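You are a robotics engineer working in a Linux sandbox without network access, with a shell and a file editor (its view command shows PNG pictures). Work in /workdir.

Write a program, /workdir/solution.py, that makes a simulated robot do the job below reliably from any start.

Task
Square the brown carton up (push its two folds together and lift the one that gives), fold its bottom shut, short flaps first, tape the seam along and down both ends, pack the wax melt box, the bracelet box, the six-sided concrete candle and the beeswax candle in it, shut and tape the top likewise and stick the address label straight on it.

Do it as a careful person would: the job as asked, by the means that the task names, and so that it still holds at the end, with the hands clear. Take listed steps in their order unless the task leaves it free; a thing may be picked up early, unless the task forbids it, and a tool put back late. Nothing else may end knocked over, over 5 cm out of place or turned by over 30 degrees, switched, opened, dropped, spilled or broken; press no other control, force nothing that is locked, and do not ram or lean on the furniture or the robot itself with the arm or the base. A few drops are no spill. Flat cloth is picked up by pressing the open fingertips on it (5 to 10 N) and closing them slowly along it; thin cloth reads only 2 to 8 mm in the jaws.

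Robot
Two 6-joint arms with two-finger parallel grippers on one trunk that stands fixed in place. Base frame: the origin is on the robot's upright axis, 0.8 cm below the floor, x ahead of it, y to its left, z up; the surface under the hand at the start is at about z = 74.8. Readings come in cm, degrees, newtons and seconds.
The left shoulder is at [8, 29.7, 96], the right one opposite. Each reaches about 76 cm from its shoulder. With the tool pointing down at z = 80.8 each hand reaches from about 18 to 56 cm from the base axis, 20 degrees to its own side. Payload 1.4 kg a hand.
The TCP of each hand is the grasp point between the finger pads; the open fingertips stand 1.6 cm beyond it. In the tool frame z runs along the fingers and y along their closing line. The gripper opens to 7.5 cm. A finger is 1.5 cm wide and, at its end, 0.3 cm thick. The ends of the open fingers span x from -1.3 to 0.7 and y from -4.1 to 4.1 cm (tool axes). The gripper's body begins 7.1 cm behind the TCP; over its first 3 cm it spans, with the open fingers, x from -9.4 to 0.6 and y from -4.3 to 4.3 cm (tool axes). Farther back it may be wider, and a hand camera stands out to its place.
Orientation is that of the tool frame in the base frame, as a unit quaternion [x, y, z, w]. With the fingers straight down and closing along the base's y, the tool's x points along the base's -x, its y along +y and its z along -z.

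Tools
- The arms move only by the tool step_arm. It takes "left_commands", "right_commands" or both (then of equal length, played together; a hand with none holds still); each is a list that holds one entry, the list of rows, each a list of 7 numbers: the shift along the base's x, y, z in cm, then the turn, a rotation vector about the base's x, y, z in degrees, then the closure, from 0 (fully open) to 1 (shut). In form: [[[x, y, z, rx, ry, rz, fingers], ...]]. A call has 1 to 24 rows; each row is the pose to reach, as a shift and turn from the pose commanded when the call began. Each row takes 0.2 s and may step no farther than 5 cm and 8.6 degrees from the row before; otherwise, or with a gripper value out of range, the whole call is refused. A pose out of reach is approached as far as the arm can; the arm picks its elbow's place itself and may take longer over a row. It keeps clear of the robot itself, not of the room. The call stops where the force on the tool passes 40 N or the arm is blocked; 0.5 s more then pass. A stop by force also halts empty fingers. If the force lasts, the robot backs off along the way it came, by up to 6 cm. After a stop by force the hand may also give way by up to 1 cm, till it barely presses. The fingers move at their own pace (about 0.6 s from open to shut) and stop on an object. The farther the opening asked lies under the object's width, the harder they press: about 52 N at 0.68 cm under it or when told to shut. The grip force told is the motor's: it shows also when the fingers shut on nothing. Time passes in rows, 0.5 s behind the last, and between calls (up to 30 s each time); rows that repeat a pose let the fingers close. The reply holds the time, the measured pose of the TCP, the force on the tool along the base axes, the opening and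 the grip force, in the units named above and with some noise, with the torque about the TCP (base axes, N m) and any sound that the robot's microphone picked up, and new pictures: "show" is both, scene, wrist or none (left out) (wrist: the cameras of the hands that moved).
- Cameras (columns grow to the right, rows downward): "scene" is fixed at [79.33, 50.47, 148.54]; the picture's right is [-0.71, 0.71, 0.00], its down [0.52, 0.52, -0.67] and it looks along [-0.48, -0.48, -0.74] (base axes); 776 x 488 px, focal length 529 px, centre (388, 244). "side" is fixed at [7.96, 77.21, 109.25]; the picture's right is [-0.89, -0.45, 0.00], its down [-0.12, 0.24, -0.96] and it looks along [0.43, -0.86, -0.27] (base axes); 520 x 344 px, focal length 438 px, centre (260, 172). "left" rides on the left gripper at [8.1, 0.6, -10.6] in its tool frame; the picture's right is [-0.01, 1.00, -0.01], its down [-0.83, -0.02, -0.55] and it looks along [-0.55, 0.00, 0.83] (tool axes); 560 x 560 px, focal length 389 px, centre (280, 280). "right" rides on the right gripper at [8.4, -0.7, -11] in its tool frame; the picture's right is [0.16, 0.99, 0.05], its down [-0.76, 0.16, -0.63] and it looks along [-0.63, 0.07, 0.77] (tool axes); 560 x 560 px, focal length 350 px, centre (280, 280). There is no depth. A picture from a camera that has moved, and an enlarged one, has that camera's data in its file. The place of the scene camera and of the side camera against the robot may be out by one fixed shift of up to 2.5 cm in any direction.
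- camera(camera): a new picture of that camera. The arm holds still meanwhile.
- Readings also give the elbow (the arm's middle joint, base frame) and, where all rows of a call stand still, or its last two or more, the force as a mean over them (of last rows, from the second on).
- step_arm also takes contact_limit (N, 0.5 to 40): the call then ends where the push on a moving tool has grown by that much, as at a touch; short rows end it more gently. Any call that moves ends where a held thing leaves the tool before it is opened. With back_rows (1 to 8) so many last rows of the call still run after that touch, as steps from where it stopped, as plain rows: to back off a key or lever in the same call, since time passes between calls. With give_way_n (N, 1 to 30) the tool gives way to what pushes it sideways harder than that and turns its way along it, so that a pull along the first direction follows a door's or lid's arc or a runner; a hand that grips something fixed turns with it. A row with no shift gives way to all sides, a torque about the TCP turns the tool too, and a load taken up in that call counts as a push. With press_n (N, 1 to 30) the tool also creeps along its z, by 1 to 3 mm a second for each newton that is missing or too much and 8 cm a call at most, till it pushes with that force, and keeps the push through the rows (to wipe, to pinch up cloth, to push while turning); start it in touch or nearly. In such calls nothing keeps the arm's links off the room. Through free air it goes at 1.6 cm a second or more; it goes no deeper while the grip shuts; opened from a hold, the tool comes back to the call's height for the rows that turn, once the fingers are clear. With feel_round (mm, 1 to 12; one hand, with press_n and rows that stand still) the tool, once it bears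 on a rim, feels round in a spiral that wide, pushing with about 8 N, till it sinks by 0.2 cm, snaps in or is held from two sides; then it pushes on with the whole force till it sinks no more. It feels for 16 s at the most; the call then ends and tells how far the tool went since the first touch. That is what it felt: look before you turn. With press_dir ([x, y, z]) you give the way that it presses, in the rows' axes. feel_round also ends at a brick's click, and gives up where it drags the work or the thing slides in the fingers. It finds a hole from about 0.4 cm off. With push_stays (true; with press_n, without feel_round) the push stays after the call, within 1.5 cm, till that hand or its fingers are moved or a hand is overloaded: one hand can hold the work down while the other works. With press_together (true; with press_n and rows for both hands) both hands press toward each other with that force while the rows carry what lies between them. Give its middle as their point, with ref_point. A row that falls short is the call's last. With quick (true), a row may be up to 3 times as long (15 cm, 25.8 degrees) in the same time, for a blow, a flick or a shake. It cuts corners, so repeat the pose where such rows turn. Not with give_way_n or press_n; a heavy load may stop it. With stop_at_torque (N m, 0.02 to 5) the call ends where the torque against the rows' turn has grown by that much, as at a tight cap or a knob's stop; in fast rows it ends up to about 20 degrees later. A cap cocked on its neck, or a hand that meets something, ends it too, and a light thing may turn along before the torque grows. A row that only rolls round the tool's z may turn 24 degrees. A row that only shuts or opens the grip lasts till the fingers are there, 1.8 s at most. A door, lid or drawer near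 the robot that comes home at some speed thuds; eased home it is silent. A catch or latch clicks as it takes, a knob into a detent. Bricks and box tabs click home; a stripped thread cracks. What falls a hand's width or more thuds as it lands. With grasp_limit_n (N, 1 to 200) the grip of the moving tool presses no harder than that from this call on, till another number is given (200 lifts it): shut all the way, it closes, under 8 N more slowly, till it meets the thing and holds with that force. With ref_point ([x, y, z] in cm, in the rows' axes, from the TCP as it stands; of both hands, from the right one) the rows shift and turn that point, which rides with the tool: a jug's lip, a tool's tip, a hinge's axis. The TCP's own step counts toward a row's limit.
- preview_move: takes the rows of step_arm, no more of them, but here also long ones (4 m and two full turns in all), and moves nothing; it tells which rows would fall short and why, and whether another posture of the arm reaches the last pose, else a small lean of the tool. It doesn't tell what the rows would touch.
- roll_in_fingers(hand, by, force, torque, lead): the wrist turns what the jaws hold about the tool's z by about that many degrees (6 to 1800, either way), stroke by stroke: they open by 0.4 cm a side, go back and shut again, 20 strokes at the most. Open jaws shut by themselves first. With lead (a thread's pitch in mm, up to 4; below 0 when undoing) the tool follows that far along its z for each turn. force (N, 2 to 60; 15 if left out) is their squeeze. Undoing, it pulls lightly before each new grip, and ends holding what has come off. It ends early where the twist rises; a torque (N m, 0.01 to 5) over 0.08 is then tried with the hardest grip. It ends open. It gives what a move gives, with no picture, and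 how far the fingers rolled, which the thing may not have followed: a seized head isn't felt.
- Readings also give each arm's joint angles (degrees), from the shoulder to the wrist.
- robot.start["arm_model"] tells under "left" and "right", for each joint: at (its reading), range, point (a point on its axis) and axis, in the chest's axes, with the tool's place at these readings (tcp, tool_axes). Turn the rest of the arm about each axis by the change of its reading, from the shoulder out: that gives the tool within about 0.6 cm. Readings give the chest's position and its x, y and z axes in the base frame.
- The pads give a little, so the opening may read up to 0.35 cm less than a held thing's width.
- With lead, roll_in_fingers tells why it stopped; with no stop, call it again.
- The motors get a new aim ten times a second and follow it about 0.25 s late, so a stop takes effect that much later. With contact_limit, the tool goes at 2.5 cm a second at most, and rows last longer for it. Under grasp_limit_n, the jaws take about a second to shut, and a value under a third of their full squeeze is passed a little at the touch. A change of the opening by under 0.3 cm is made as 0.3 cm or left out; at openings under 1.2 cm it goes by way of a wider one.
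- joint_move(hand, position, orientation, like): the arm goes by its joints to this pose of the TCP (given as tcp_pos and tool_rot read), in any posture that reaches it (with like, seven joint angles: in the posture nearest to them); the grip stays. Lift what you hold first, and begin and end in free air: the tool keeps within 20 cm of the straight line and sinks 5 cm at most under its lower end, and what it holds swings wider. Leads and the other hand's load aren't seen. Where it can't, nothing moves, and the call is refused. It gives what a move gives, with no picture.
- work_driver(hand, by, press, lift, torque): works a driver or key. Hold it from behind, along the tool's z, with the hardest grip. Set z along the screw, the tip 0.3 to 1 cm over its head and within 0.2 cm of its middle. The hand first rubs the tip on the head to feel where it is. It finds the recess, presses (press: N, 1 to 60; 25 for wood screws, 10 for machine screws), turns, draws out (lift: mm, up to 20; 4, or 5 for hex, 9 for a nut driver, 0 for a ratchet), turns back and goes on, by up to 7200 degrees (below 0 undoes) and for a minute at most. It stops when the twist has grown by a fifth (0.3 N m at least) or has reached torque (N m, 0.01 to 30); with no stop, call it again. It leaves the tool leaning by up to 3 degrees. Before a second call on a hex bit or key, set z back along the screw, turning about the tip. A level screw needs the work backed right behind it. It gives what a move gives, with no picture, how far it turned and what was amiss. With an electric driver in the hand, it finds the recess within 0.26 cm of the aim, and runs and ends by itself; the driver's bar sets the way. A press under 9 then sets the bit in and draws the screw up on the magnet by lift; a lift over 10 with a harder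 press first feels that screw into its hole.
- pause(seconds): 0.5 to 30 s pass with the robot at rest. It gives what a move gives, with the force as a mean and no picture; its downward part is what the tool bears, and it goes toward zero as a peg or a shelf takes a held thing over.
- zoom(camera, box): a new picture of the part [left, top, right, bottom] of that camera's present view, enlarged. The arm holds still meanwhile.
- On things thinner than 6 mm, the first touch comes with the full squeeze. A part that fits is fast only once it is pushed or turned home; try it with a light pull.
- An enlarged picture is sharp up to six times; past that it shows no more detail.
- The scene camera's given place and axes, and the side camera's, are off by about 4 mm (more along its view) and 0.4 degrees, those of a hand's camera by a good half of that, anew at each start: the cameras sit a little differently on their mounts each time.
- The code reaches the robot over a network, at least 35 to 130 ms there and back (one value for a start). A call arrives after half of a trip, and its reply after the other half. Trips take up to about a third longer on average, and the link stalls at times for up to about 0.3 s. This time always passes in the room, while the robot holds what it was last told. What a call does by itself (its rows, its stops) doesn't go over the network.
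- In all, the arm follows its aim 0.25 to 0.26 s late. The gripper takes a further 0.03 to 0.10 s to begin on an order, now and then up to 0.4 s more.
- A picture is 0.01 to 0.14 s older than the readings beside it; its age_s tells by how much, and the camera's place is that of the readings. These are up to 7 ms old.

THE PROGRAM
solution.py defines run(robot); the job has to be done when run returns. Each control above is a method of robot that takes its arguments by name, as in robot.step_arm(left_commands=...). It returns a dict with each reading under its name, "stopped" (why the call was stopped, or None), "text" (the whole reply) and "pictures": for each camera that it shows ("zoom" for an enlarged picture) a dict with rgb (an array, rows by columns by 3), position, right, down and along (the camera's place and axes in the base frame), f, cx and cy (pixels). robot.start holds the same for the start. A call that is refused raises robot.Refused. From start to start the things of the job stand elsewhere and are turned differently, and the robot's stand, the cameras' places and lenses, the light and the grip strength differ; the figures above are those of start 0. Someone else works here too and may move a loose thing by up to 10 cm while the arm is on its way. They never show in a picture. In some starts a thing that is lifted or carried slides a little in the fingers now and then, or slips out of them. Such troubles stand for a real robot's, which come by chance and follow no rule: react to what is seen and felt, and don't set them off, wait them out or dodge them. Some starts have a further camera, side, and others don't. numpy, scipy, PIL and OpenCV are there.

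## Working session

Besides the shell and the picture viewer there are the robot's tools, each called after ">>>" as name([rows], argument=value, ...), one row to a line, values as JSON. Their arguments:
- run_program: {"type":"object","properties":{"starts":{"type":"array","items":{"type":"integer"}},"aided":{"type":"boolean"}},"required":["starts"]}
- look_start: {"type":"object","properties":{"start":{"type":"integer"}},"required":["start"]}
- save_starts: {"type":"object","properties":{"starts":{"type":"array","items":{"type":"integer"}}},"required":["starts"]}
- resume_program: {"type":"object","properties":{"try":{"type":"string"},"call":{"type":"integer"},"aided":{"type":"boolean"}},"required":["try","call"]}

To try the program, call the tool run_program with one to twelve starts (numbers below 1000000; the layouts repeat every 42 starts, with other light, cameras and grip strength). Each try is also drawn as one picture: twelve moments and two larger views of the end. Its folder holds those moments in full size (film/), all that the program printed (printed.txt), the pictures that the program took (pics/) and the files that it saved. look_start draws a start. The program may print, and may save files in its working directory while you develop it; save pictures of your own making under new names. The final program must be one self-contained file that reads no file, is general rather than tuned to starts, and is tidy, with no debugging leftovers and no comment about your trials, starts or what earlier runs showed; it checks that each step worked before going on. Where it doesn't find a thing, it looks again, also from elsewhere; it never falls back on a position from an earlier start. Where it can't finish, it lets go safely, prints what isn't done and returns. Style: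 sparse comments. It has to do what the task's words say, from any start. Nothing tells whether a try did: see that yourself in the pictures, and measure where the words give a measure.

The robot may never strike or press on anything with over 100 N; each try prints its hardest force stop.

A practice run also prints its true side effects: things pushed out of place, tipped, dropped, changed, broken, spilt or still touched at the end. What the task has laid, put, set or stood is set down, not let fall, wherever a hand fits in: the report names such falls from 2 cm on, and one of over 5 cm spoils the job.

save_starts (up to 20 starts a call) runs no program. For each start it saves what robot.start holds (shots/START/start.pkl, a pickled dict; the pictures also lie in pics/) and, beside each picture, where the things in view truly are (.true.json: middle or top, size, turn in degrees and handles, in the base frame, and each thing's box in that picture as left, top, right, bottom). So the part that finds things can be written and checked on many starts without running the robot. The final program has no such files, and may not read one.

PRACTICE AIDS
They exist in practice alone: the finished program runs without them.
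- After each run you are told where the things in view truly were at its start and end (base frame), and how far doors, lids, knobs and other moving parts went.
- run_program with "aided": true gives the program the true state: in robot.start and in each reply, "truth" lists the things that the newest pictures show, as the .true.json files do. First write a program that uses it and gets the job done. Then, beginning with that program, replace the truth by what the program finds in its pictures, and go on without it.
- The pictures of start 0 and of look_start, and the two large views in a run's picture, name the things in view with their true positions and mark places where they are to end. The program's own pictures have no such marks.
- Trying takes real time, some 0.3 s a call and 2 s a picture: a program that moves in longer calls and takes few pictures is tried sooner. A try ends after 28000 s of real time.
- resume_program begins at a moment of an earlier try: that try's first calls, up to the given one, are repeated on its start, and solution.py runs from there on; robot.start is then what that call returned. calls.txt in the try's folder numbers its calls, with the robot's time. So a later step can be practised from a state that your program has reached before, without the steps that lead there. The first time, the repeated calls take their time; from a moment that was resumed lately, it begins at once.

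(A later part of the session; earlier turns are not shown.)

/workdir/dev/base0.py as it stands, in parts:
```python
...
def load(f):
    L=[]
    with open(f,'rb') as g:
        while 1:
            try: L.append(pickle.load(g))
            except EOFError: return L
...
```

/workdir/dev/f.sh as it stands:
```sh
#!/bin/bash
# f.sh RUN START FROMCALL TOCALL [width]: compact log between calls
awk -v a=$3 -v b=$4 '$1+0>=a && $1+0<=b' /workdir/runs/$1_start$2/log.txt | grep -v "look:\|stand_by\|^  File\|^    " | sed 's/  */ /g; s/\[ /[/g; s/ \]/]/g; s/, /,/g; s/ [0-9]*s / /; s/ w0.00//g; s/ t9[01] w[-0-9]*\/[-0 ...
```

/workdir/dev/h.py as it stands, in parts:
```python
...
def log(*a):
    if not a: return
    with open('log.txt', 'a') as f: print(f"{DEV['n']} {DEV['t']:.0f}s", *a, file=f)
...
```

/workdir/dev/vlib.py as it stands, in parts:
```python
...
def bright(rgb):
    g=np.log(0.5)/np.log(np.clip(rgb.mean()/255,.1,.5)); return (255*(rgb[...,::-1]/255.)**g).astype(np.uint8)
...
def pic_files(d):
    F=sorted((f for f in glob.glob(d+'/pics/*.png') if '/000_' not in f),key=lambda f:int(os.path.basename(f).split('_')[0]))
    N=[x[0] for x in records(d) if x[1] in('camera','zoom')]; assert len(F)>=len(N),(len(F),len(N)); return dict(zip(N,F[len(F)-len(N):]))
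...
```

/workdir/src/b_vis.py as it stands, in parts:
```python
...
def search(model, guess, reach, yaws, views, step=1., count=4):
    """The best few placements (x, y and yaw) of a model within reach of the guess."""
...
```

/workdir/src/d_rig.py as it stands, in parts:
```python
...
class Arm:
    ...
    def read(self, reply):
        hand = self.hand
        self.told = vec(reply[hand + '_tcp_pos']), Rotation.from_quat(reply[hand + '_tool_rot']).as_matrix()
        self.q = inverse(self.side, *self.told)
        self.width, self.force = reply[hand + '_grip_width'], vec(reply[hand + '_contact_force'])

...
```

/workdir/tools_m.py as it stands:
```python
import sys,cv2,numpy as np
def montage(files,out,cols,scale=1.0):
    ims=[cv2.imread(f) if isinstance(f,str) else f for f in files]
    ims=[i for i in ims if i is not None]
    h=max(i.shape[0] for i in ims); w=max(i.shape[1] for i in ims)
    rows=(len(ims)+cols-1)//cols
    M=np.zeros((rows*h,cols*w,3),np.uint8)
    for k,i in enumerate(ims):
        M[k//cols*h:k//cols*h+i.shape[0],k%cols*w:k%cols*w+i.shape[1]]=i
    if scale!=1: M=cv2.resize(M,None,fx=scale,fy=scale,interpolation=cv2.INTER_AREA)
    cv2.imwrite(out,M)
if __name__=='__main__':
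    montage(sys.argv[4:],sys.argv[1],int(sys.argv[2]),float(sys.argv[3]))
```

```bash
cd /workdir && dev/f.sh 080 45 603 642 150 | grep -v "roll:\|pick:\|take:" | head -48; cat > /tmp/r2.py <<'E'
import re,glob,sys,numpy as np
np.set_printoptions(linewidth=200,precision=1,suppress=True)
A=[]
for d in sorted(sum((glob.glob(f'/workdir/runs/{r}_start*') for r in sys.argv[1:]),[])):
    rows=[]
    for l in open(d+'/log.txt'):
        if ' roller ' in l: rows.append([float(a) for a in re.findall(r'-?\d+\.?\d*',l.split('roller')[1])])
        if ' sounds ' in l and rows:
            if 'snap' not in l and "''" not in l: A.append(rows)
            rows=[]
n=max(set(map(len,A)),key=list(map(len,A)).count); A=np.array([a for a in A if len(a)==n]); print(A.shape)
for i in range(n):
    a=A[:,i]; d=a[:,4:7]-a[:,:3]
    print(i,'read',a[:,:4].mean(0),a[:,:3].std(0),'true',a[:,4:9].mean(0),a[:,4:7].std(0),'diff',d.mean(0),d.std(0),'f',a[:,10:13].mean(0),'sh',a[:,13:].mean(0))
E
python3 /tmp/r2.py 075 076 080 | sed 's/  */ /g; s/\[ /[/g; s/ \]/]/g'
```

```text
603 withdraw:2258 R[43.2 -41.6 89.3] F[0 -1 -4] w4.98 m34 C[48.7,9.1,80.4] y32 B90,-,90,- T90,90,90,90 
608 watch 0.32 [47.3 -0.3 75. 31.9 91.6 90. 90. 90. 90. 90.] ERR[-5.6 -3. 0.3] -0 C[48.7,9.1,80.4] y32 B90,-,90,90 T90,90,90,90
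608 watch 0.52 [52.4 2.9 75. 32.4 91.6 90. 90. 90. 90. 90.] ERR[-0.6 0.2 0.3] 0 C[48.7,9.1,80.4] y32 B90,-,90,90 T90,90,90,90
608 strip 0.5780392156862745 [-0.08 -0.22 0.] 0.21317967149614248
610 prepare_to_tape_again:1904 L[55.4 -2.5 95.5] F[-1 -1 4] m29 C[48.7,9.1,80.4] y32 B90,-,-,90 T90,90,90,90 
613 see tape gun 0.66 [47.05 -48.57 77.93 289.08 0. 0. 1.] ERR[-0.1 -0.1 0.1] 0
615 see tape gun 0.57 [47.08 -48.67 77.93 288.84 0. 0. 1.] ERR[-0. -0.2 0.1] -0
615 see tape gun 0.66 [47.03 -48.57 77.93 288.92 0. 0. 1.] ERR[-0.1 -0.1 0.1] -0
620 take_gun:1833 R[52.8 5. 103.8] F[-15 -4 -7] w2.18 m23 gap0.4 w88/92 B90,-,-,90 T90,90,90,90 
622 inhand tape gun 0.52 [0.1 -0.1 0.4 -0.1 -1.6 0.2] ERR[-0.1 -0.2 0.4] -29
623 roller [15.1 -0.8 3.9] 35 true [15.2 -0.2 3.8] 36 -2 88 f [2 2 -2] [0. 0.5 0.]
624 roller [14.6 0.5 -0.1] 44 true [14.6 1.2 -0.2] 45 -5 91 f [4 2 -4] [-0. 0.2 0.]
625 roller [14.4 0.1 -3.6] 53 true [14.3 0.9 -3.8] 54 -10 91 f [2 1 -3] [-0. 0.1 0.]
626 run_tape:1855 L[51.9 -0.1 86.4] F[0 0 10] m27 C[48.7,9.1,80.4] y32 B90,-,-,90 T90,90,90,90 
627 roller [12.1 0.4 -4.7] 59 true [12.6 1.3 -4.7] 58 -10 92 f [-6 0 -2] [-0.4 -0.2 0.]
628 roller [10.4 0.2 -4.4] 58 true [12.3 1.4 -4.7] 58 -11 92 f [-5 0 1] [-1.6 -0.3 0.]
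629 roller [10.2 -0.3 -2.3] 54 true [12.5 1.1 -2.4] 54 -8 91 f [-6 0 1] [-1.7 -0.1 0.]
630 roller [9.4 1.1 0.3] 55 true [11.5 1.9 0.4] 54 1 94 f [-4 0 -2] [-1.2 -0.7 0.]
631 roller [8.9 0.6 0.6] 52 true [10.9 1.6 0.6] 52 4 95 f [-3 -1 -1] [-1.2 -1.1 0.]
632 roller [8.1 -0.1 0.9] 48 true [10.2 1.1 1.] 48 6 94 f [-4 -1 -3] [-1.2 -1.1 0.]
633 roller [6.5 0.2 0.6] 46 true [8.6 1.4 1.] 46 7 95 f [-4 -2 -5] [-1.2 -1.2 -0.3]
634 roller [6.5 -0. 0.6] 47 true [8.6 1.3 1.1] 46 7 95 f [0 -1 -7] [-1.2 -1.2 -0.2]
635 run_tape:1859 L[53.7 -1.6 92.1] F[3 -6 -12] m25 gap-2.3 C[47.2,7.9,80.4] y33 B-,-,-,90 T90,90,90,90 rip
636 run_tape:1860 L[48.7 6.1 89.6] F[3 0 1] m28 gap2.2 C[47.2,7.9,80.4] y33 B-,-,90,- T90,90,90,90 
637 roller [3.4 0.3 0.5] 45 true [5.6 1.5 1.] 44 7 95 f [-5 -2 -5] [-1.2 -1.3 -0.3]
638 roller [-0.3 0.4 0.5] 45 true [1.9 1.7 1.] 44 7 95 f [-4 -3 -5] [-1.2 -1.5 -0.3]
639 roller [-4.2 0.5 0.5] 41 true [-1.9 1.8 1.1] 40 7 95 f [-5 -3 -5] [-1.2 -1.5 -0.3]
640 roller [-7.6 0.4 0.4] 37 true [-5.5 1.8 0.9] 35 6 95 f [-5 -4 -4] [-1.2 -1.4 -0.4]
641 roller [-11. 0.1 0.4] 32 true [-8.8 1.7 0.9] 31 5 94 f [-4 -2 -6] [-1.2 -1.3 -0.4]
642 roller [-10.8 -0.1 0.6] 32 true [-8.8 1.6 1.] 31 5 94 f [0 -1 -6] [-1.2 -1.1 -0.3]
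(45, 27, 16)
0 read [14.7 -0.5 3.3 36.4] [0.2 0.3 0.3] true [14.7 -0.5 3. 37. -1.4] [0.4 0.4 0.4] diff [-0.1 0.1 -0.3] [0.4 0.3 0.3] f [1.3 1.6 -1.1] sh [0. 0.3 0.]
1 read [14.5 0.5 -0.8 44.6] [0.1 0.2 0.2] true [14.4 0.3 -1.2 45.1 -7.8] [0.4 0.3 0.4] diff [-0.1 -0.2 -0.4] [0.4 0.3 0.3] f [1.7 0.5 -1.7] sh [0. 0. 0.]
2 read [14.4 0. -3.8 53.] [0.1 0.1 0.1] true [14.3 -0.2 -4. 53.4 -14.] [0.4 0.3 0.3] diff [-0.1 -0.2 -0.2] [0.4 0.3 0.3] f [1.4 1. -2.9] sh [0. 0. 0.]
3 read [12.2 0.3 -4.8 58.7] [0.3 0.1 0.2] true [12.5 0. -4.7 57.9 -14.8] [0.2 0.3 0.2] diff [0.4 -0.3 0.1] [0.4 0.3 0.2] f [-5.4 0.5 -2.] sh [-0.3 -0.2 0.]
4 read [11.8 -0.4 -3.5 57.7] [0.3 0.1 0.3] true [12.3 -0.2 -3.5 56.7 -14.] [0.3 0.3 0.3] diff [0.5 0.2 0.] [0.5 0.3 0.2] f [-6.7 0.7 0.3] sh [-0.5 0.1 0.]
5 read [11.7 -0.5 -1.7 55.2] [0.3 0.1 0.2] true [12.2 -0.2 -1.6 54.2 -10.9] [0.3 0.3 0.3] diff [0.5 0.3 0.1] [0.5 0.3 0.3] f [-6.4 1.4 -0.3] sh [-0.5 0.4 0.]
6 read [11.1 0.7 0.2 52.8] [0.4 0.3 0.2] true [11.5 0.7 0.2 51.9 -5.1] [0.3 0.4 0.3] diff [0.4 0. -0.] [0.4 0.3 0.3] f [-5.5 0.4 -0.3] sh [-0.5 -0. 0.]
7 read [10.1 0.8 0.9 51.] [0.7 0.3 0.2] true [10.3 0.7 0.9 50.3 -0.3] [0.5 0.4 0.1] diff [0.2 -0.1 -0.] [0.4 0.3 0.3] f [-3.4 0. -1.6] sh [-0.5 -0.5 0.]
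8 read [8.3 0.7 0.9 48.8] [0.6 0.3 0.2] true [8.6 0.6 1. 48.1 3.6] [0.5 0.4 0.1] diff [0.3 -0.1 0.1] [0.4 0.3 0.2] f [-2.5 -1. -3.4] sh [-0.5 -0.9 0.]
9 read [7. 0.4 0.6 46.9] [0.5 0.3 0.2] true [7.5 0.4 1. 45.7 4.3] [0.4 0.4 0.1] diff [0.5 0. 0.4] [0.4 0.3 0.2] f [-3.1 -2. -5.4] sh [-0.5 -1.1 -0.3]
10 read [7.3 0. 0.6 46.2] [0.4 0.2 0.3] true [7.6 0.1 1. 45.2 3.9] [0.3 0.4 0.1] diff [0.3 0.1 0.3] [0.4 0.3 0.3] f [-0.4 -1.3 -6.] sh [-0.5 -1.1 -0.2]
11 read [4.1 -0. 0.5 45.4] [0.3 0.1 0.3] true [4.7 -0. 0.9 43.9 3.6] [0.3 0.3 0.1] diff [0.6 -0. 0.5] [0.4 0.3 0.3] f [-4. -1.6 -5.7] sh [-0.5 -1. -0.3]
12 read [0.6 0.2 0.5 44.6] [0.3 0.1 0.3] true [1.2 0.1 1. 42.9 4.] [0.3 0.3 0.1] diff [0.6 -0.1 0.5] [0.4 0.3 0.3] f [-3.8 -1.8 -5.8] sh [-0.5 -1.1 -0.3]
13 read [-3.2 -0.1 0.4 41.3] [0.3 0.1 0.3] true [-2.6 -0.2 1. 39.7 3.4] [0.3 0.3 0.1] diff [0.6 -0.1 0.5] [0.4 0.3 0.3] f [-4.3 -1.9 -5.6] sh [-0.5 -1.1 -0.4]
14 read [-6.5 -0.3 0.4 36.1] [0.3 0.1 0.3] true [-6. -0.4 0.9 34.4 2.5] [0.3 0.3 0.1] diff [0.6 -0.1 0.5] [0.4 0.3 0.3] f [-4.8 -1.9 -5.2] sh [-0.5 -0.9 -0.4]
15 read [-9.8 -0.5 0.4 31.8] [0.3 0.1 0.3] true [-9.2 -0.5 0.9 29.8 1.6] [0.3 0.3 0.1] diff [0.6 -0.1 0.5] [0.4 0.4 0.3] f [-5.2 -1.4 -5.3] sh [-0.5 -0.6 -0.4]
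16 read [-9.7 -0.3 0.5 31.] [0.3 0.1 0.3] true [-9.2 -0.5 0.9 29.4 1.3] [0.3 0.3 0.1] diff [0.5 -0.2 0.4] [0.4 0.3 0.3] f [0.8 0.2 -7.4] sh [-0.5 -0.4 -0.4]
17 read [-11. -0.3 0.5 30.6] [0.5 0.2 0.5] true [-10.6 -0. 0.8 29. 1.1] [0.6 0.4 0.4] diff [0.4 0.3 0.3] [0.4 0.4 0.3] f [-3.2 -0.6 -3.8] sh [-0.5 -0.3 -0.4]
18 read [-13.6 -0.2 -0.9 33.] [0.4 0.2 0.5] true [-13.3 0.2 -1. 32.5 0.9] [0.5 0.5 0.4] diff [0.2 0.4 -0.1] [0.4 0.4 0.3] f [-1.5 -0.1 1.] sh [-0.5 -0.1 -0.4]
19 read [-13. -0.4 -1.2 30.9] [0.4 0.1 0.4] true [-12.8 0.1 -1.3 30.3 0.6] [0.4 0.5 0.4] diff [0.2 0.5 -0.1] [0.4 0.5 0.3] f [2.8 2.3 -0.8] sh [-0.5 0.1 -0.4]
20 read [-12.1 -0.4 -1.2 29.2] [0.4 0.2 0.4] true [-12.2 0. -1.5 29.8 0.1] [0.5 0.5 0.5] diff [-0.1 0.5 -0.4] [0.4 0.5 0.3] f [8.8 3. -2.7] sh [-0.3 0.4 -0.4]
21 read [-12. -0.3 -3.2 29.] [0.8 0.1 0.7] true [-12.1 0.3 -3.7 29.5 -0.1] [0.9 0.5 0.7] diff [-0.1 0.5 -0.4] [0.4 0.5 0.3] f [10.8 3.6 -3.8] sh [-0.2 0.5 -0.4]
22 read [-12. -0.3 -5.5 28.4] [0.9 0.1 0.9] true [-12.1 0.4 -5.9 29. -0.2] [1. 0.5 1.] diff [-0.1 0.7 -0.4] [0.4 0.4 0.3] f [8.9 3. -2.9] sh [-0.2 0.7 -0.4]
23 read [-11.5 -0. -5. 39.4] [1.1 0.1 0.9] true [-12.1 0.7 -5.6 41. -1.] [1.2 0.5 1.] diff [-0.6 0.7 -0.6] [0.4 0.6 0.3] f [7.4 1.5 -2.] sh [-0.3 0.7 -0.4]
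24 read [-11.2 -0. -4.8 49.] [1.2 0.2 0.9] true [-12.1 0.9 -5.4 51.1 -2.] [1.3 0.6 1.] diff [-0.9 0.9 -0.6] [0.5 0.7 0.3] f [8.4 2.5 -4.2] sh [-0.3 0.7 -0.4]
25 read [-11.6 0.1 -4.8 56.8] [1. 0.3 0.8] true [-12.5 0.9 -5.2 58.7 -2.3] [1.2 0.7 0.9] diff [-0.9 0.9 -0.4] [0.5 0.8 0.3] f [6.8 2. -5.] sh [-0.3 0.7 -0.4]
26 read [-15.7 -0. -5.6 52.] [1.2 0.2 0.9] true [-16.2 1. -6.1 53.2 -2.1] [1.5 0.9 1.1] diff [-0.5 1. -0.4] [0.5 0.8 0.3] f [0.1 1.2 0.4] sh [-0.3 0.7 -0.4]
```

```bash
cd /workdir && cat > /tmp/v.py <<'E'
exec(open('/workdir/dev/vlib.py').read())
ims=[]
for s,ns in ((45,(561,562)),(58,(254,255))):
    P=pic_files(f'/workdir/runs/080_start{s}')
    ims.append(np.hstack([cv2.resize(bright(cv2.imread(P[n])[...,::-1]),(700,700)) for n in ns]))
cv2.imwrite('/tmp/o.png',np.vstack(ims))
E
python3 /tmp/v.py; grep -h "see tape gun\|inhand tape" runs/080_start58/log.txt | head -8 | cut -c1-150
```

```text
94 157s see tape gun 0.71 [ 44.18 -29.28  77.52 -28.35   0.     0.     1.  ] ERR[-1.5 -0.1  0.2] -0
96 160s see tape gun 0.65 [ 44.02 -29.26  77.52 -28.87   0.     0.     1.  ] ERR[-1.7 -0.1  0.2] -1
96 160s see tape gun 0.69 [ 44.1  -29.27  77.52 -28.67   0.     0.     1.  ] ERR[-1.6 -0.1  0.2] -1
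102 170s inhand tape gun 0.63 [ 0.1  0.   0.  -0.5  0.1 -0.2] ERR[-1.6 -0.   0.3] -44
226 440s see tape gun 0.71 [ 47.99 -46.15  77.52 316.02   0.     0.     1.  ] ERR(old)[-1.5 -0.3  0.2] -1
228 444s see tape gun 0.62 [ 48.37 -46.17  77.52 316.15   0.     0.     1.  ] ERR[-1.1 -0.3  0.2] -1
228 444s see tape gun 0.7 [ 48.12 -46.15  77.52 315.91   0.     0.     1.  ] ERR[-1.4 -0.2  0.2] -1
237 456s see tape gun 0.55 [ 50.73 -34.06  77.52 291.7    0.     0.     1.  ] ERR[-0.4  1.1  0.2] -27
```

View /tmp/o.png

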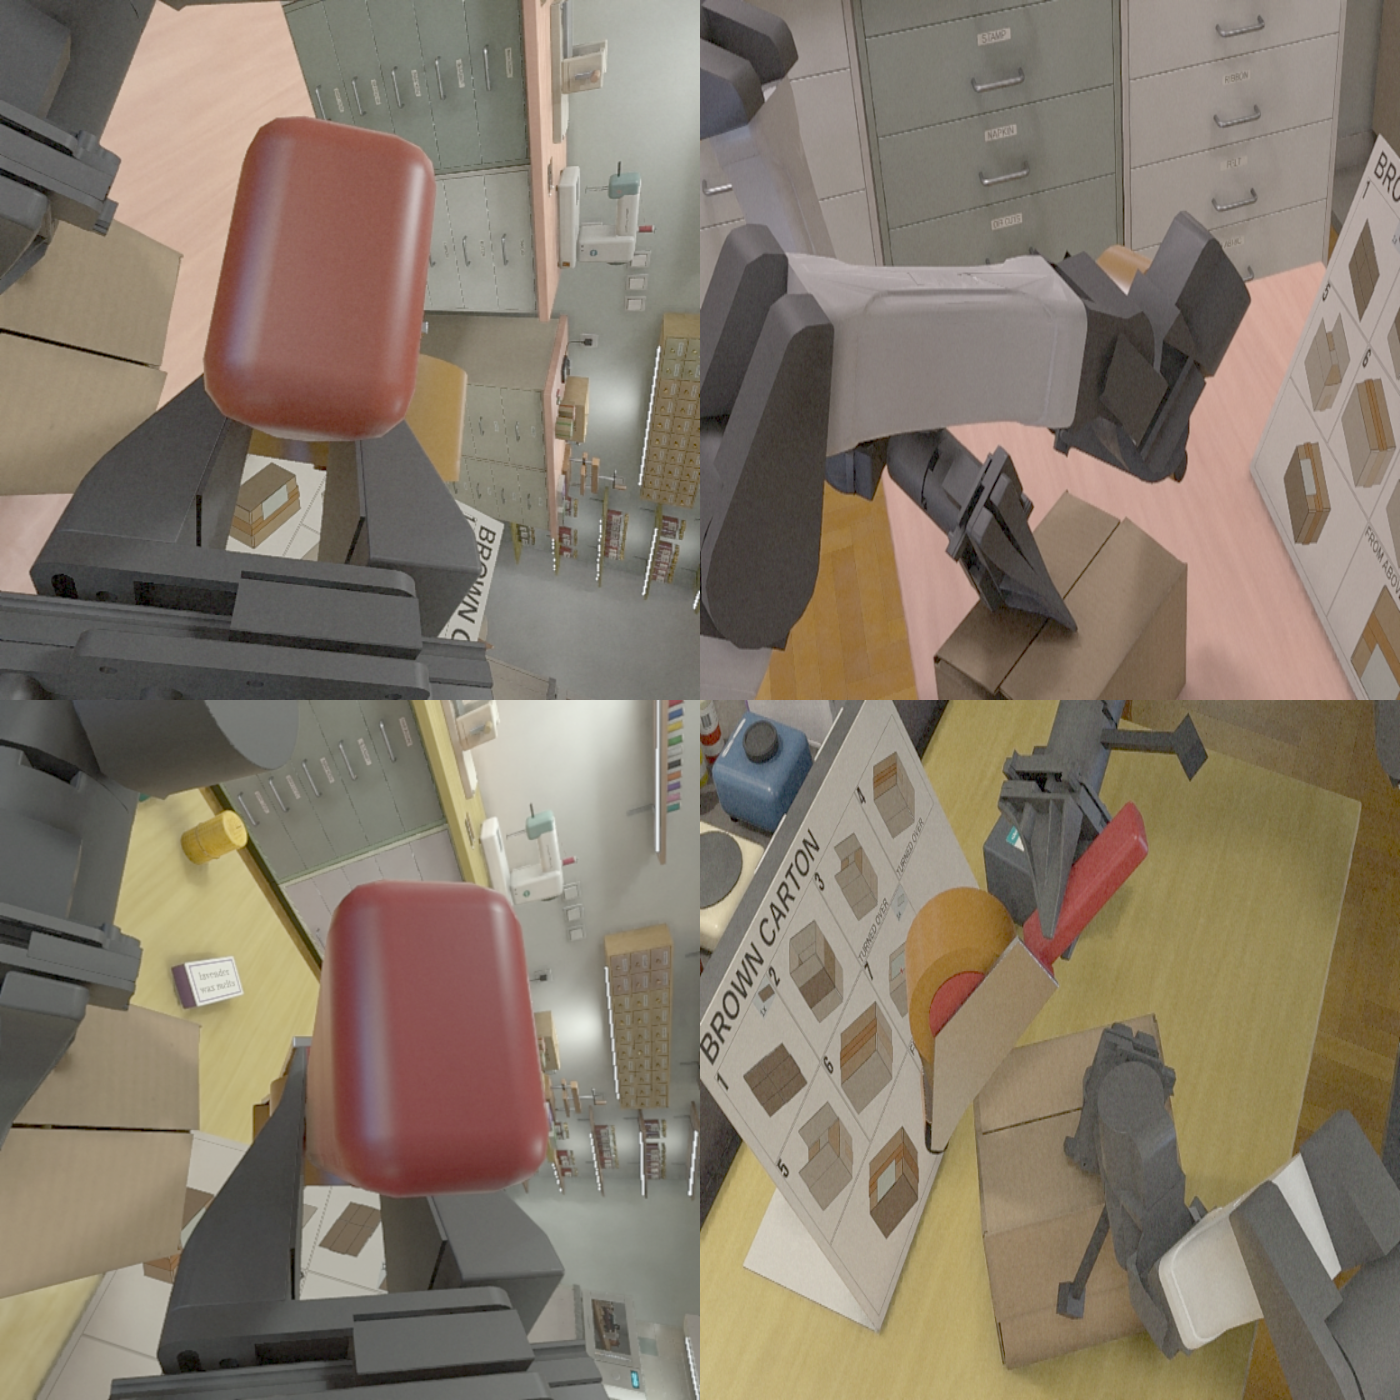

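```bash
cd /workdir && cat > dev/slide.py <<'E'
import re,glob,sys,numpy as np
for d in sorted(sum((glob.glob(f'/workdir/runs/{r}_start*') for r in sys.argv[1:]),[])):
    C=[];L=[];R=[]
    for l in open(d+'/log.txt'):
        m=re.search(r'C\[([^\]]*)\] y(-?\d+)',l)
        if ' roll:' in l: C.append([float(a) for a in m[1].split(',')][:2]+[float(m[2])] if m else [np.nan]*3)
        if ' roller ' in l: R.append([float(a) for a in re.findall(r'-?\d+\.?\d*',l.split('roller')[1])])
        if ' run_tape:' in l and 'L[' in l: L.append([float(a) for a in re.findall(r'-?\d+\.?\d*',l.split('L[')[1])][:6])
        if ' sounds ' in l and C:
            C=np.array(C); R=np.array(R)
            print(d[-11:].replace('_start','#'),l.split()[0],C[0],'far',(C[10]-C[0]).round(1),'swap',(C[11]-C[10]).round(1),'top',(C[-11]-C[11]).round(1),'near',(C[-1]-C[-11]).round(1),'Fz',[int(a[5]) for a in L[:4]],'z',R[-7:-4,6]); C=[];L=[];R=[]
E
python3 dev/slide.py 076 080 | sed 's/  */ /g; s/\[ /[/g; s/ \]/]/g; s/\[0. 0. 0.\]/-/g'; python3 - <<'E'
import pickle
for s in (45,47,53,54,57,58,59,60,61):
    S=pickle.load(open(f'/workdir/runs/080_start{s}/start.pkl','rb'))
    for t in S['truth']:
        if 'tape' in t['name']: print(s,{k:v for k,v in t.items() if k not in('box',)})
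E
grep -n "GUN\|ROLLER\|def gun\|def tape_gun" -A1 src/c_models.py | head -40; grep -n "def push_left_flap" -A12 src/g_carton.py; grep -n "def miss" -A14 dev/h.py; grep -n "def roller_state" -A16 dev/h.py
```

```text
076#42 262 [44.4 4.2 -148.] far [0. -0.1 0.] swap [-0.2 0.3 0.] top - near [0.6 -0.6 2.] Fz [] z [-1.8 -3.9 -6.]
076#42 602 [40.8 9. 40.] far - swap - top - near - Fz [] z [-1.5 -3.8 -6.2]
076#43 243 [44.1 4. -148.] far [-0.1 0. 0.] swap [-0.1 0.2 0.] top - near [0.8 -0.8 1.] Fz [] z [-1.7 -3.7 -6.1]
076#43 541 [42.7 5. 34.] far - swap [0. 0.1 0.] top - near - Fz [] z [-1.4 -3.6 -6.1]
076#44 250 [44.6 3.3 -148.] far - swap [0. 0.1 0.] top - near [0.9 -1. 2.] Fz [] z [-1.2 -3.7 -5.8]
076#45 264 [43.4 3.9 -148.] far [0. 0.1 0.] swap [-0.1 0.1 0.] top - near [0.8 -0.8 2.] Fz [] z [-1.3 -3.7 -6.1]
076#45 584 [43.8 5.5 34.] far - swap - top - near - Fz [] z [-1.6 -3.8 -6.1]
076#47 375 [45.7 3.9 -147.] far [0.1 -0.1 0.] swap [-0.1 0.2 0.] top [0.4 -0.8 3.] near [1.3 -0.9 4.] Fz [] z [-1.8 -3.3 -5.6]
076#47 705 [43.8 3.3 41.] far - swap - top - near - Fz [] z [-1.5 -3.7 -5.9]
076#50 268 [43. 5.6 -148.] far [0. 0.1 0.] swap [-0.1 0. 0.] top - near [0.8 -0.8 2.] Fz [] z [-1.6 -3.8 -6.]
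076#50 554 [42.9 4.7 34.] far - swap - top - near - Fz [] z [-1.5 -3.8 -5.9]
076#52 287 [45. 4.8 -148.] far [0.1 0. 0.] swap [-0.1 0. 0.] top - near [1. -1. 2.] Fz [] z [-1.5 -3.9 -6.]
076#52 541 [43.5 5.2 33.] far - swap - top - near - Fz [] z [-1.4 -3.9 -6.1]
076#53 274 [45.7 5.2 -147.] far [0. 0.1 0.] swap [0. -0.1 0.] top - near [1. -1. 2.] Fz [] z [-2.1 -4.1 -6.1]
076#54 225 [44.4 4.6 -148.] far - swap [0. -0.1 0.] top - near [0.7 -0.8 1.] Fz [] z [-1.9 -4. -6.1]
080#45 271 [43.9 4.4 -148.] far [-0.1 0.1 0.] swap [0.1 -0.1 0.] top - near [0.7 -0.8 1.] Fz [30, -3, 15, 26] z [-1.2 -3.4 -5.7]
080#45 602 [43.5 5.7 35.] far [-0.1 0. -1.] swap [0.4 -0.2 -1.] top - near [4.9 3.6 -1.] Fz [2, -13, 2, 0] z [-0.3 -0.2 -3.5]
080#45 661 [48.7 9.1 32.] far [-1.5 -1.2 1.] swap - top - near [1.6 1.1 -1.] Fz [10, -12, 1, 3] z [0.7 1. 1.1]
080#45 720 [48.8 9. 32.] far [-1.3 -1.1 -2.] swap [0. -0.1 0.] top - near [1.6 0.9 -1.] Fz [10, -13, 1, 0] z [1. 1. 1.]
080#45 778 [49.1 8.7 29.] far [-1.2 -1. 0.] swap - top - near - Fz [9, -18, 0, 2] z [1.1 0.9 0.9]
080#45 837 [47.9 7.7 29.] far [-0.3 -0.7 -5.] swap - top - near [0.7 0.3 0.] Fz [10, -15, 1, 2] z [0.9 1. 1.]
080#45 895 [48.3 7.3 24.] far [-1.6 -1. -3.] swap - top - near [2.1 1. 0.] Fz [5, -15, 0, -2] z [1. 1. 0.9]
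080#47 251 [46.1 4. -146.] far - swap - top - near [1. -0.9 2.] Fz [30, -4, 15, 25] z [-1.9 -3.7 -6.]
080#47 543 [45.2 5.7 37.] far - swap - top - near - Fz [28, -5, 14, 27] z [-1.4 -3.9 -6.2]
080#53 253 [45.3 5.4 -147.] far [0. 0.1 0.] swap [0.1 -0.3 0.] top - near [0.8 -1. 1.] Fz [29, -4, 14, 24] z [-2. -4. -6.1]
080#53 531 [45.6 5.1 35.] far - swap - top - near - Fz [30, -4, 14, 26] z [-2. -4.1 -6.2]
080#54 244 [44.1 5.1 -147.] far [0. -0.1 0.] swap - top - near [0.6 -0.8 0.] Fz [28, -3, 14, 24] z [-1.5 -3.6 -6.]
080#54 539 [42.8 6.2 38.] far - swap - top - near - Fz [27, -5, 14, 27] z [-1.7 -3.9 -6.2]
080#57 226 [43.7 4.3 -149.] far - swap [0.1 -0.1 0.] top - near [0.6 -0.8 2.] Fz [31, -3, 16, 26] z [-1.5 -3.6 -6.1]
080#57 575 [43.6 5.2 32.] far - swap - top - near [0. 0. 1.] Fz [30, -6, 14, 25] z [-1.4 -3.7 -6.1]
080#58 295 [45.2 4.3 -148.] far [-0.7 -0.6 -7.] swap [-9.1 -9.9 20.] top [-10.9 -11.4 18.] near [-2.2 -2.4 8.] Fz [8, -13, 0, -3] z [-0.7 -1.9 -3.7]
080#59 291 [43.1 8.1 -147.] far [0.1 -0.1 0.] swap - top [0.1 -0.2 0.] near [1.1 -0.7 3.] Fz [30, -3, 15, 24] z [-1.4 -3.6 -5.9]
080#59 605 [41.6 5.6 35.] far - swap - top - near - Fz [25, -4, 14, 29] z [-1.8 -3.8 -6.2]
080#60 266 [44.4 4.7 -148.] far [0. 0.1 0.] swap [0. -0.1 0.] top - near [0.7 -0.8 2.] Fz [30, -2, 16, 26] z [-1.5 -3.6 -6.1]
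080#60 553 [44.1 5.3 34.] far - swap - top - near - Fz [29, -6, 13, 27] z [-1.7 -3.8 -6.3]
080#61 265 [44. 4.9 -148.] far - swap [0.1 -0.1 0.] top - near [0.9 -1. 3.] Fz [30, -3, 15, 25] z [-1.5 -3.6 -5.8]
080#61 556 [43.3 4.5 38.] far - swap - top - near - Fz [26, -4, 15, 26] z [-1.5 -3.6 -6.]
47 {'name': 'red tape gun', 'centre': [49.5, -19.8, 77.5], 'size': [30.7, 12.5, 5.8], 'yaw': 15.0, 'tilt': 0, 'foot_top_z': [74.6, 80.4], 'handles': [[40.9, -24.0, 77.5]]}
53 {'name': 'red tape gun', 'centre': [43.1, -25.4, 77.8], 'size': [30.7, 12.5, 5.8], 'yaw': -23.0, 'tilt': 0, 'foot_top_z': [74.9, 80.7], 'handles': [[33.8, -23.3, 77.8]]}
54 {'name': 'red tape gun', 'centre': [45.5, -20.4, 76.9], 'size': [30.7, 12.5, 5.8], 'yaw': 5.0, 'tilt': 0, 'foot_top_z': [74.0, 79.8], 'handles': [[36.3, -22.9, 76.9]]}
60 {'name': 'red tape gun', 'centre': [52.0, -26.6, 76.6], 'size': [30.7, 12.5, 5.8], 'yaw': -45.0, 'tilt': 0, 'foot_top_z': [73.7, 79.5], 'handles': [[44.1, -21.2, 76.6]]}
8:ROLLER, ROLLER_RADIUS = vec(14.15, -5.05, 0), 1.2
9-
--
97:GUN_PARTS = [column(3.7, .87, 5.36, -2.45, 2.35, 24), column(3.7, .87, 3.68, 2.4, 2.45, 20),
98:             column(3.7, .87, 1.5, 2.7, 2.75, 10), column(*ROLLER[:2], ROLLER_RADIUS, -2.4, 2.5, 10),
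99-             cuboid(-15.1, -2.3, -2.9, -.92, -1.58, 1.25)]
70:def push_left_flap(rim, y, z, down=0., tilt=78., x=-1.5, ahead=0., roll=0.):
71-    """The left fingers, nearly level and across the carton."""
72-    return Aim(vec(x, y, rim + z), leaning(tilt, -90, -90) @ spin(roll), 1, vec(ahead, 0, -down))
73-
74-
75-def back_wall(rim, out, up=0.):
76-    """The left fingertips keep the carton from sliding their way."""
77-    return Aim(vec(-3.5, SHORT / 2 + .5 + out, rim - 1.5 + up), leaning(65, -90, -90), .1)
78-
79-
80-def push_right_flap(rim, y, z, down=0.):
81-    return Aim(vec(-4.5, y, rim + z), frame(vec(.75, .9, -1), Y), 1, -down * Z)
82-
16:def miss(thing, x):
17-    n = {'concrete candle': 'six-sided concrete candle', 'tape gun': 'red tape gun', 'label': 'address label', 'carton': 'brown carton'}.get(thing.name, thing.name)
18-    t = DEV['truth'].get(n)
19-    if not t: return ''
20-    old = '' if DEV['seen'][n] == DEV['n'] else '(old)'
21-    c = vec(t['centre']); mine = corners(thing.model(x)[:1]).mean(0) if hasattr(thing, 'nominal') else x[:3]
22-    if thing.name == 'carton': mine = min((thing.model(x)[k].mean((0, 1)) for k in (0, 6)), key=lambda m: norm(m - c))
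23-    return f"ERR{old}{(mine - c).round(1)} {wrap(x[3] - t['yaw'], 30 if 'candle' in n else 90):.0f}" + (f" k{x[6] * thing.nominal[2] / t['size'][2]:.2f}" if hasattr(thing, 'nominal') else '')
24-def roller_state(j, grasp):
25-    if not DEV['truth']: return ()
26-    x = j.carton.x; S = spin(x[3]); o = x[:3] + (rim_height(x) + BOARD) * Z; G = j.right.pose()[1] @ grasp.R.T
27-    g = DEV['truth']['red tape gun']; hv = vec(g['handles'][0]) - g['centre']; p = 191 - np.degrees(np.arctan2(hv[2], -np.hypot(*hv[:2])))
28-    true = g['centre'] + spin(g['yaw']) @ turn(p * Y) @ turn(90 * X) @ ROLLER
29-    c = DEV['truth']['brown carton']; yaw = x[3] + wrap(c['yaw'] - x[3], 180); T = spin(yaw); w = vec(c['centre'])
30-    oc = w - np.sign((w - x[:3]) @ S[:, 1]) * 7.675 * T[:, 1] + (TALL / 2 + BOARD) * Z
24:def roller_state(j, grasp):
25-    if not DEV['truth']: return ()
26-    x = j.carton.x; S = spin(x[3]); o = x[:3] + (rim_height(x) + BOARD) * Z; G = j.right.pose()[1] @ grasp.R.T
27-    g = DEV['truth']['red tape gun']; hv = vec(g['handles'][0]) - g['centre']; p = 191 - np.degrees(np.arctan2(hv[2], -np.hypot(*hv[:2])))
28-    true = g['centre'] + spin(g['yaw']) @ turn(p * Y) @ turn(90 * X) @ ROLLER
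29-    c = DEV['truth']['brown carton']; yaw = x[3] + wrap(c['yaw'] - x[3], 180); T = spin(yaw); w = vec(c['centre'])
30-    oc = w - np.sign((w - x[:3]) @ S[:, 1]) * 7.675 * T[:, 1] + (TALL / 2 + BOARD) * Z
31-    return ((j.right.point(PAD + (ROLLER - grasp.point) @ grasp.R) - o) @ S).round(1), round(-np.degrees(np.arcsin(G[2, 0]))), 'true', ((true - oc) @ T).round(1), round(p), round(g['yaw'] - yaw), g['tilt'], 'f', push_estimate(j.right, PAD + (ROLLER - grasp.point) @ grasp.R, x[3])
32-def push_estimate(arm, by, yaw):
33-    nudged = arm.q + np.degrees(1e-4) * np.eye(6); J = (arm.point(by, nudged) - arm.point(by)) * 1e4
34-    tq = (inverse(arm.side, *arm.order[:2]) - arm.q) * JOINT_STIFFNESS
35-    if arm.weight: m = arm.load.mean(0); tq -= (arm.point(m, nudged) - arm.point(m))[:, 2] * 1e4 * arm.weight
36-    w = 1 / vec(150, 150, 150, 15, 15, 15)
37-    return (np.linalg.lstsq(J * w[:, None], tq * w, rcond=None)[0] @ spin(yaw)).round().astype(int)
38-class Recorder:
39-    def __init__(s, robot): s.r, s.start, s.Refused = robot, robot.start, robot.Refused
40-    def __getattr__(s, tool):
```

```bash
cd /workdir && sed -n 1,215p src/d_rig.py; python3 - <<'E'
import pickle
def records(d):
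    L=[]
    with open(d+'/rec.pkl','rb') as g:
        while 1:
            try: L.append(pickle.load(g))
            except EOFError: return L
L=records('/workdir/runs/080_start45')
for n,tool,k,x in L:
    if n in (547,548,549,550): print(n,tool,{a:b for a,b in x.items() if a in('left_tcp_pos','left_contact_force','stopped')}); 
    if n==548: print(x.keys(), x.get('text'))
E
grep -h "STOP" runs/07[3-9]*/log.txt runs/08*/log.txt | sed 's/.*STOP//; s/row [0-9]*//; s/ [LR]\[.*//; s/[-0-9.]\+/N/g' | sort | uniq -c
```

```text
# ---------------------------------------------------------------- the robot

# How far the truth may lie from the readings: joint zeros, base shift, base tilt, camera shift, camera turn.
ARM_ERROR = vec(.6, .6, .8, 2.2, 1.5, 2.5, .7, .7, .7, .4, .4, .4, .25, .25, .4, .25, .25, .25)
SCENE_ERROR = vec(1.4, 1.4, 1.4, .4, .4, .4)
VIEW_SPREAD = vec(.15, .15, .15, .3, .3, .3)
LEANS = np.stack(grid(*[range(-18, 19, 3)] * 3), -1)
Order = namedtuple('Order', 'p R grip')


def lack(value, wanted):
    """A cost that is 0 where the value is ample and 3 where it is nil."""
    return 3 * np.maximum(0, 1 - value / wanted) ** 2


def told_place(picture):
    return vec(picture['position']), np.column_stack([picture[key] for key in ('right', 'down', 'along')])


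def row_named(text):
    return int(re.search(r'row (\d+)', text)[1])


class Arm:
    """Translates between true poses on one side and readings and orders on the other."""

    def __init__(self, hand, start):
        self.hand, self.side = hand, 1 if hand == 'left' else -1
        self.error = 0 * ARM_ERROR
        self.read(start)
        p, R = self.told
        self.order, self.adrift, self.idle = Order(p, R, 0), False, False
        eye, axes = told_place(start['pictures'][hand])
        self.mount = (eye - p) @ R, R.T @ axes
        self.let_go()

    def read(self, reply):
        hand = self.hand
        self.told = vec(reply[hand + '_tcp_pos']), Rotation.from_quat(reply[hand + '_tool_rot']).as_matrix()
        self.q = inverse(self.side, *self.told)
        self.width, self.force = reply[hand + '_grip_width'], vec(reply[hand + '_contact_force'])

    def carry(self, shape, weight=0.):
        p, R = self.pose()
        self.load, self.weight = (corners(shape) - p) @ R, weight

    def let_go(self):
        self.load, self.weight = np.zeros((0, 3)), 0.

    def true(self, points):
        return (points - shoulder(self.side)) @ turn(-self.error[9:12]) + shoulder(self.side) + self.error[6:9]

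    def pose(self, q=None):
        p, R, _ = skeleton(self.side, (self.q if q is None else q) + self.error[:6])
        return self.true(p), turn(self.error[9:12]) @ R

    def point(self, by=TIP, q=None):
        p, R = self.pose(q)
        return p + R @ by

    def camera(self, q=None):
        p, R = self.pose(q)
        offset, axes = twisted(self.mount, self.error[12:])
        return p + R @ offset, R @ axes

    def joints(self, point, R, by=TIP):
        """The joint readings at which the tool's point `by` truly is at the given point."""
        tilt, base = turn(self.error[9:12]), shoulder(self.side)
        return inverse(self.side, (point - R @ by - base - self.error[6:9]) @ tilt + base, tilt.T @ R) - self.error[:6]

    def at(self, q, grip=None):
        return Order(*skeleton(self.side, np.clip(q, JOINT_LOW - 3.5, JOINT_HIGH + 3.5))[:2], grip)

    def to(self, point, R, grip=None, force=ZERO, by=TIP):
        """The order under which the soft joints bear the load and push with the force at that pose."""
        q = self.joints(point, R, by)
        if margin(q) < -2:
            options = self.joints(point, turn(LEANS) @ R, by)
            q = options[np.argmin(norm(LEANS, axis=1) - 5 * np.minimum(margin(options), -2))]
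        nudged = q + np.degrees(1e-4) * np.eye(6)
        torque = (self.point(by, nudged) - self.point(by, q)) @ force
        if self.weight:
            middle = self.load.mean(0)
            torque += (self.point(middle, nudged) - self.point(middle, q))[:, 2] * self.weight
        return self.at(q + 1e4 * torque / JOINT_STIFFNESS, grip)

    def shifted(self, shift, grip=None):
        return Order(self.order.p + shift, self.order.R, grip)

    def balls(self, q=None, opening=None):
        """Spheres that cover the sagging load, the hand and the arm; the last six are the upper arm."""
        p, R, (motor, knuckle, elbow, root) = skeleton(self.side, (self.q if q is None else q) + self.error[:6])
        local = np.vstack([np.insert(self.load, 3, self.weight / 2, 1), hand_balls(self.width if opening is None else opening)])
        links = [motor, *np.linspace(knuckle, elbow, 7), *np.linspace(elbow, root, 7)[1:]]
        centres = np.concatenate([p[..., None, :] + local[:, :3] @ np.swapaxes(R, -1, -2), np.stack(links, -2)], -2)
        return self.true(centres), np.r_[local[:, 3], [4.4] * len(links)]

    def distance(self, centres, radii):
        """From one set of spheres, or from each of many."""
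        own, sizes = self.balls()
        gaps = np.full(centres.shape[:-1], 99.)
        near = ((centres > own.min(0) - 16) & (centres < own.max(0) + 16)).all(-1)
        gaps[near] = (cdist(centres[near], own) - sizes).min(1)
        return (gaps - radii).min(-1)


class Rig:
    """Moves both arms clear of the obstacles and takes pictures."""

    BODY = [cuboid(-20, 16.3, -42, 42, 60, 89.3), column(-3, 0, 6, 89, 170, 6)]
    WALLS = [cuboid(-60, 90, 78, 99, 60, 170), cuboid(-60, 90, -99, -78, 60, 170)]

    def __init__(self, robot, obstacles):
        self.robot, self.obstacles = robot, obstacles
        self.left, self.right = self.arms = [Arm(hand, robot.start) for hand in ('left', 'right')]
        self.scene_picture, self.scene_error = robot.start['pictures']['scene'], 0 * SCENE_ERROR
        self.random, self.attempt, self.heard = np.random.default_rng(0), 0, ''

    @property
    def troubles(self):
        return Failed, ValueError, self.robot.Refused

    def other(self, arm):
        return self.right if arm is self.left else self.left

    def call(self, tool, **arguments):
        reply = getattr(self.robot, tool)(**arguments)
        for arm in self.arms:
            if arm.hand + '_tcp_pos' in reply:
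                arm.read(reply)
        self.heard += str(reply.get('heard', ''))
        return reply

    def wait(self, seconds):
        self.call('pause', seconds=seconds)

    def move(self, paths, speed=3., swing=7., rest=1, **options):
        """Plays the arms' lists of orders together, at so many cm and degrees a row."""
        rows = {arm: [arm.order] for arm in paths}
        for arm in paths:
            arm.idle = False
        for goals in zip(*paths.values()):
            legs = [(own, own[-1], goal, turn_of(goal.R @ own[-1].R.T)) for own, goal in zip(rows.values(), goals)]
            count = 1 + int(max(max(norm(b.p - a.p) / speed, norm(w) / swing) for _, a, b, w in legs))
            for own, a, b, w in legs:
                own += [Order(a.p + f * (b.p - a.p), turn(f * w) @ a.R, a.grip if b.grip is None else b.grip)
                        for f in np.arange(1, count + 1) / count]
        rows = {arm: own[1:] + own[-1:] * rest for arm, own in rows.items()}
        shortfall = 0
        while any(rows.values()):
            reply = self.call('step_arm', **options, **{
                arm.hand + '_commands': [[np.r_[p - arm.order.p, turn_of(R @ arm.order.R.T), grip].tolist()
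                                          for p, R, grip in own[:24]]] for arm, own in rows.items()})
            stop, short, done = reply['stopped'], ''.join(reply[key] for key in reply if 'out of reach' in key), 24
            if stop and 'left the tool' in stop and not any(len(arm.load) for arm in rows):
                for arm, own in rows.items():
                    arm.order, arm.adrift = Order(*arm.told, own[:24][-1].grip), True
                return self.move({arm: own[row_named(stop) - 1:] for arm, own in rows.items()}, speed, swing, 0, **options)
            if short and not stop:
                done, shortfall = row_named(short), shortfall + 1
                stop = short if shortfall > 3 else None
            for arm, own in rows.items():
                arm.order = Order(*arm.told, own[:24][-1].grip) if stop else own[:done][-1]
                arm.adrift |= bool(stop or short) or 'press_n' in options
            if stop:
                raise Failed(stop)
            rows = {arm: own[done:] for arm, own in rows.items()}

    def grip(self, arm, closure, force=200):
        self.move({arm: [arm.shifted(ZERO, closure)]}, rest=0, grasp_limit_n=force)

    def gap(self, arm, q, opening=None, shape=None, alone=False):
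        """Clearance of one or many postures from the obstacles and the other arm."""
        centres, radii = arm.balls(q, opening)
        shape = self.BODY + self.WALLS + (self.obstacles() if shape is None else shape)
        gap = clearance(centres[..., :-6, :], radii[:-6], shape)
        camera, upper_arm = centres[..., -15:-14, :], centres[..., -7:, :]
        gap = np.minimum(gap, norm(camera - upper_arm, axis=-1).min(-1) - 7)
        return gap if alone else np.minimum(gap, self.other(arm).distance(centres, radii) - 2)

    def make_way(self, arm, orders):
        """Takes the other hand away if it has only been looking and the orders lead near it."""
        other = self.other(arm)
        if other.idle and min(other.distance(*arm.balls(inverse(arm.side, *order[:2]))) for order in orders) < 7:
            self.stand_by(other)

    def choose(self, series, cost, room=2.5, **options):
        """Index and flaw of the best of many series of postures: cheap, clear of things, off the joints' ends."""
        series = {arm: q.reshape(len(cost), -1, 6) for arm, q in series.items()}
        flaw = sum(lack(margin(q).min(1), 10) for q in series.values())
        cost = cost + self.random.uniform(0, self.attempt / 2, len(cost))
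        best, total = None, np.inf
        for batch in np.array_split(np.argsort(cost + flaw), 1 + len(cost) // 60):
            if (cost + flaw)[batch[0]] >= total:
                break
            for arm, q in series.items():
                flaw[batch] += lack(self.gap(arm, q[batch], **options).min(1), room)
            k = batch[np.argmin((cost + flaw)[batch])]
            if (cost + flaw)[k] < total:
                best, total = k, (cost + flaw)[k]
        return best, flaw[best]

    def route(self, arm, start, goal, opening, count=8):
        """Postures from start to goal, by a roadmap whose links are checked as they are needed."""
        ends, weights = vec(start, goal), vec(1, 1, 1, .6, .6, .4)
        tight = self.gap(arm, ends, opening)

        def shortfall(q):
            need = np.minimum((tight + .1 * cdist(q * weights, ends * weights)).min(1), 3) - .5
            return np.maximum(0, need - self.gap(arm, q, opening))

        p, R = arm.pose(ends)
        nodes = [arm.joints(p + up * Z - back * R[..., 2], R, ZERO) for up in (0, 5, 12) for back in (0, 5, 12)][1:]
547 step_arm {'stopped': None, 'left_tcp_pos': [46.25, -2.73, 86.88], 'left_contact_force': [-1.6, -0.4, 17.9]}
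548 step_arm {'stopped': 'stopped in row 6 (right hand): the held thing left the tool; the commanded pose is now the measured one', 'left_tcp_pos': [46.64, -3.0, 88.21], 'left_contact_force': [-0.3, -0.2, 2.9]}
dict_keys(['stopped', 'text', 'time_s', 'left_tcp_pos', 'left_tool_rot', 'left_contact_force', 'left_torque', 'left_grip_width', 'left_grip_force', 'left_joint angles', 'left_elbow', 'right_tcp_pos', 'right_tool_rot', 'right_contact_force', 'right_torque', 'right_grip_width', 'right_grip_force', 'right_joint angles', 'right_elbow', "right joints allow a turn about the tool's z of", 'chest position', 'chest axes', 'stopped in row 6 (right hand)', 'truth', 'pictures']) time_s: 1061.6
left_tcp_pos: [46.64, -3.0, 88.21]
left_tool_rot: [0.478, 0.579, -0.176, 0.637]
left_contact_force: [-0.3, -0.2, 2.9]
left_torque: [0.12, 0.11, 0.09]
left_grip_width: 0.0
left_grip_force: 45.4
left_joint angles: [34.9, 35.4, 0.0, 130.1, -67.9, 70.2, -26.7]
left_elbow: [20.21, 20.1, 117.5]
right_tcp_pos: [46.03, -42.96, 84.09]
right_tool_rot: [0.566, 0.72, -0.242, 0.321]
right_contact_force: [0.6, 0.5, -0.4]
right_torque: [0.0, 0.01, 0.0]
right_grip_width: 0.0
right_grip_force: 45.2
right_joint angles: [-6.1, 27.4, 0.0, 110.0, 21.4, 133.4, 61.7]
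right_elbow: [20.02, -31.5, 119.4]
right joints allow a turn about the tool's z of: [50.0, -190.0]
chest position: [-0.03, 0.0, 96.0]
chest axes: [[1.0, 0.0, 0.0001], [0.0, 1.0, 0.0], [-0.0001, 0.0, 1.0]]
stopped in row 6 (right hand): the held thing left the tool; the commanded pose is now the measured one
549 step_arm {'stopped': None, 'left_tcp_pos': [46.63, -3.01, 88.28], 'left_contact_force': [0.6, 0.2, 4.3]}
550 joint_move {'stopped': None, 'left_tcp_pos': [46.63, -3.01, 88.28], 'left_contact_force': [-0.5, -0.5, 4.4]}
      2   (row N: joint N, N at its end (N is at the shoulder); short by N cm and N degrees)
     19   (row N: the arm would meet the other arm; short by N cm and N degrees)
      1  stopped in  (left hand): the force on the tool changed by as much as was asked; the commanded pose now lies on the row's line, as far along as the tool got
      2  stopped in  (left hand): the force on the tool passed its limit at N N (the readings are from after the stop); the commanded pose is now the measured one
      6  stopped in  (left hand): the held thing left the tool; the commanded pose is now the measured one
      1  stopped in  (right hand): the arm was blocked (hand on something outside); the commanded pose is now the measured one
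      6  stopped in  (right hand): the force on the tool changed by as much as was asked; the commanded pose now lies on the row's line, as far along as the tool got
     11  stopped in  (right hand): the force on the tool passed its limit at N N (the readings are from after the stop); the commanded pose is now the measured one
      4  stopped in  (right hand): the held thing left the tool; the commanded pose is now the measured one
```

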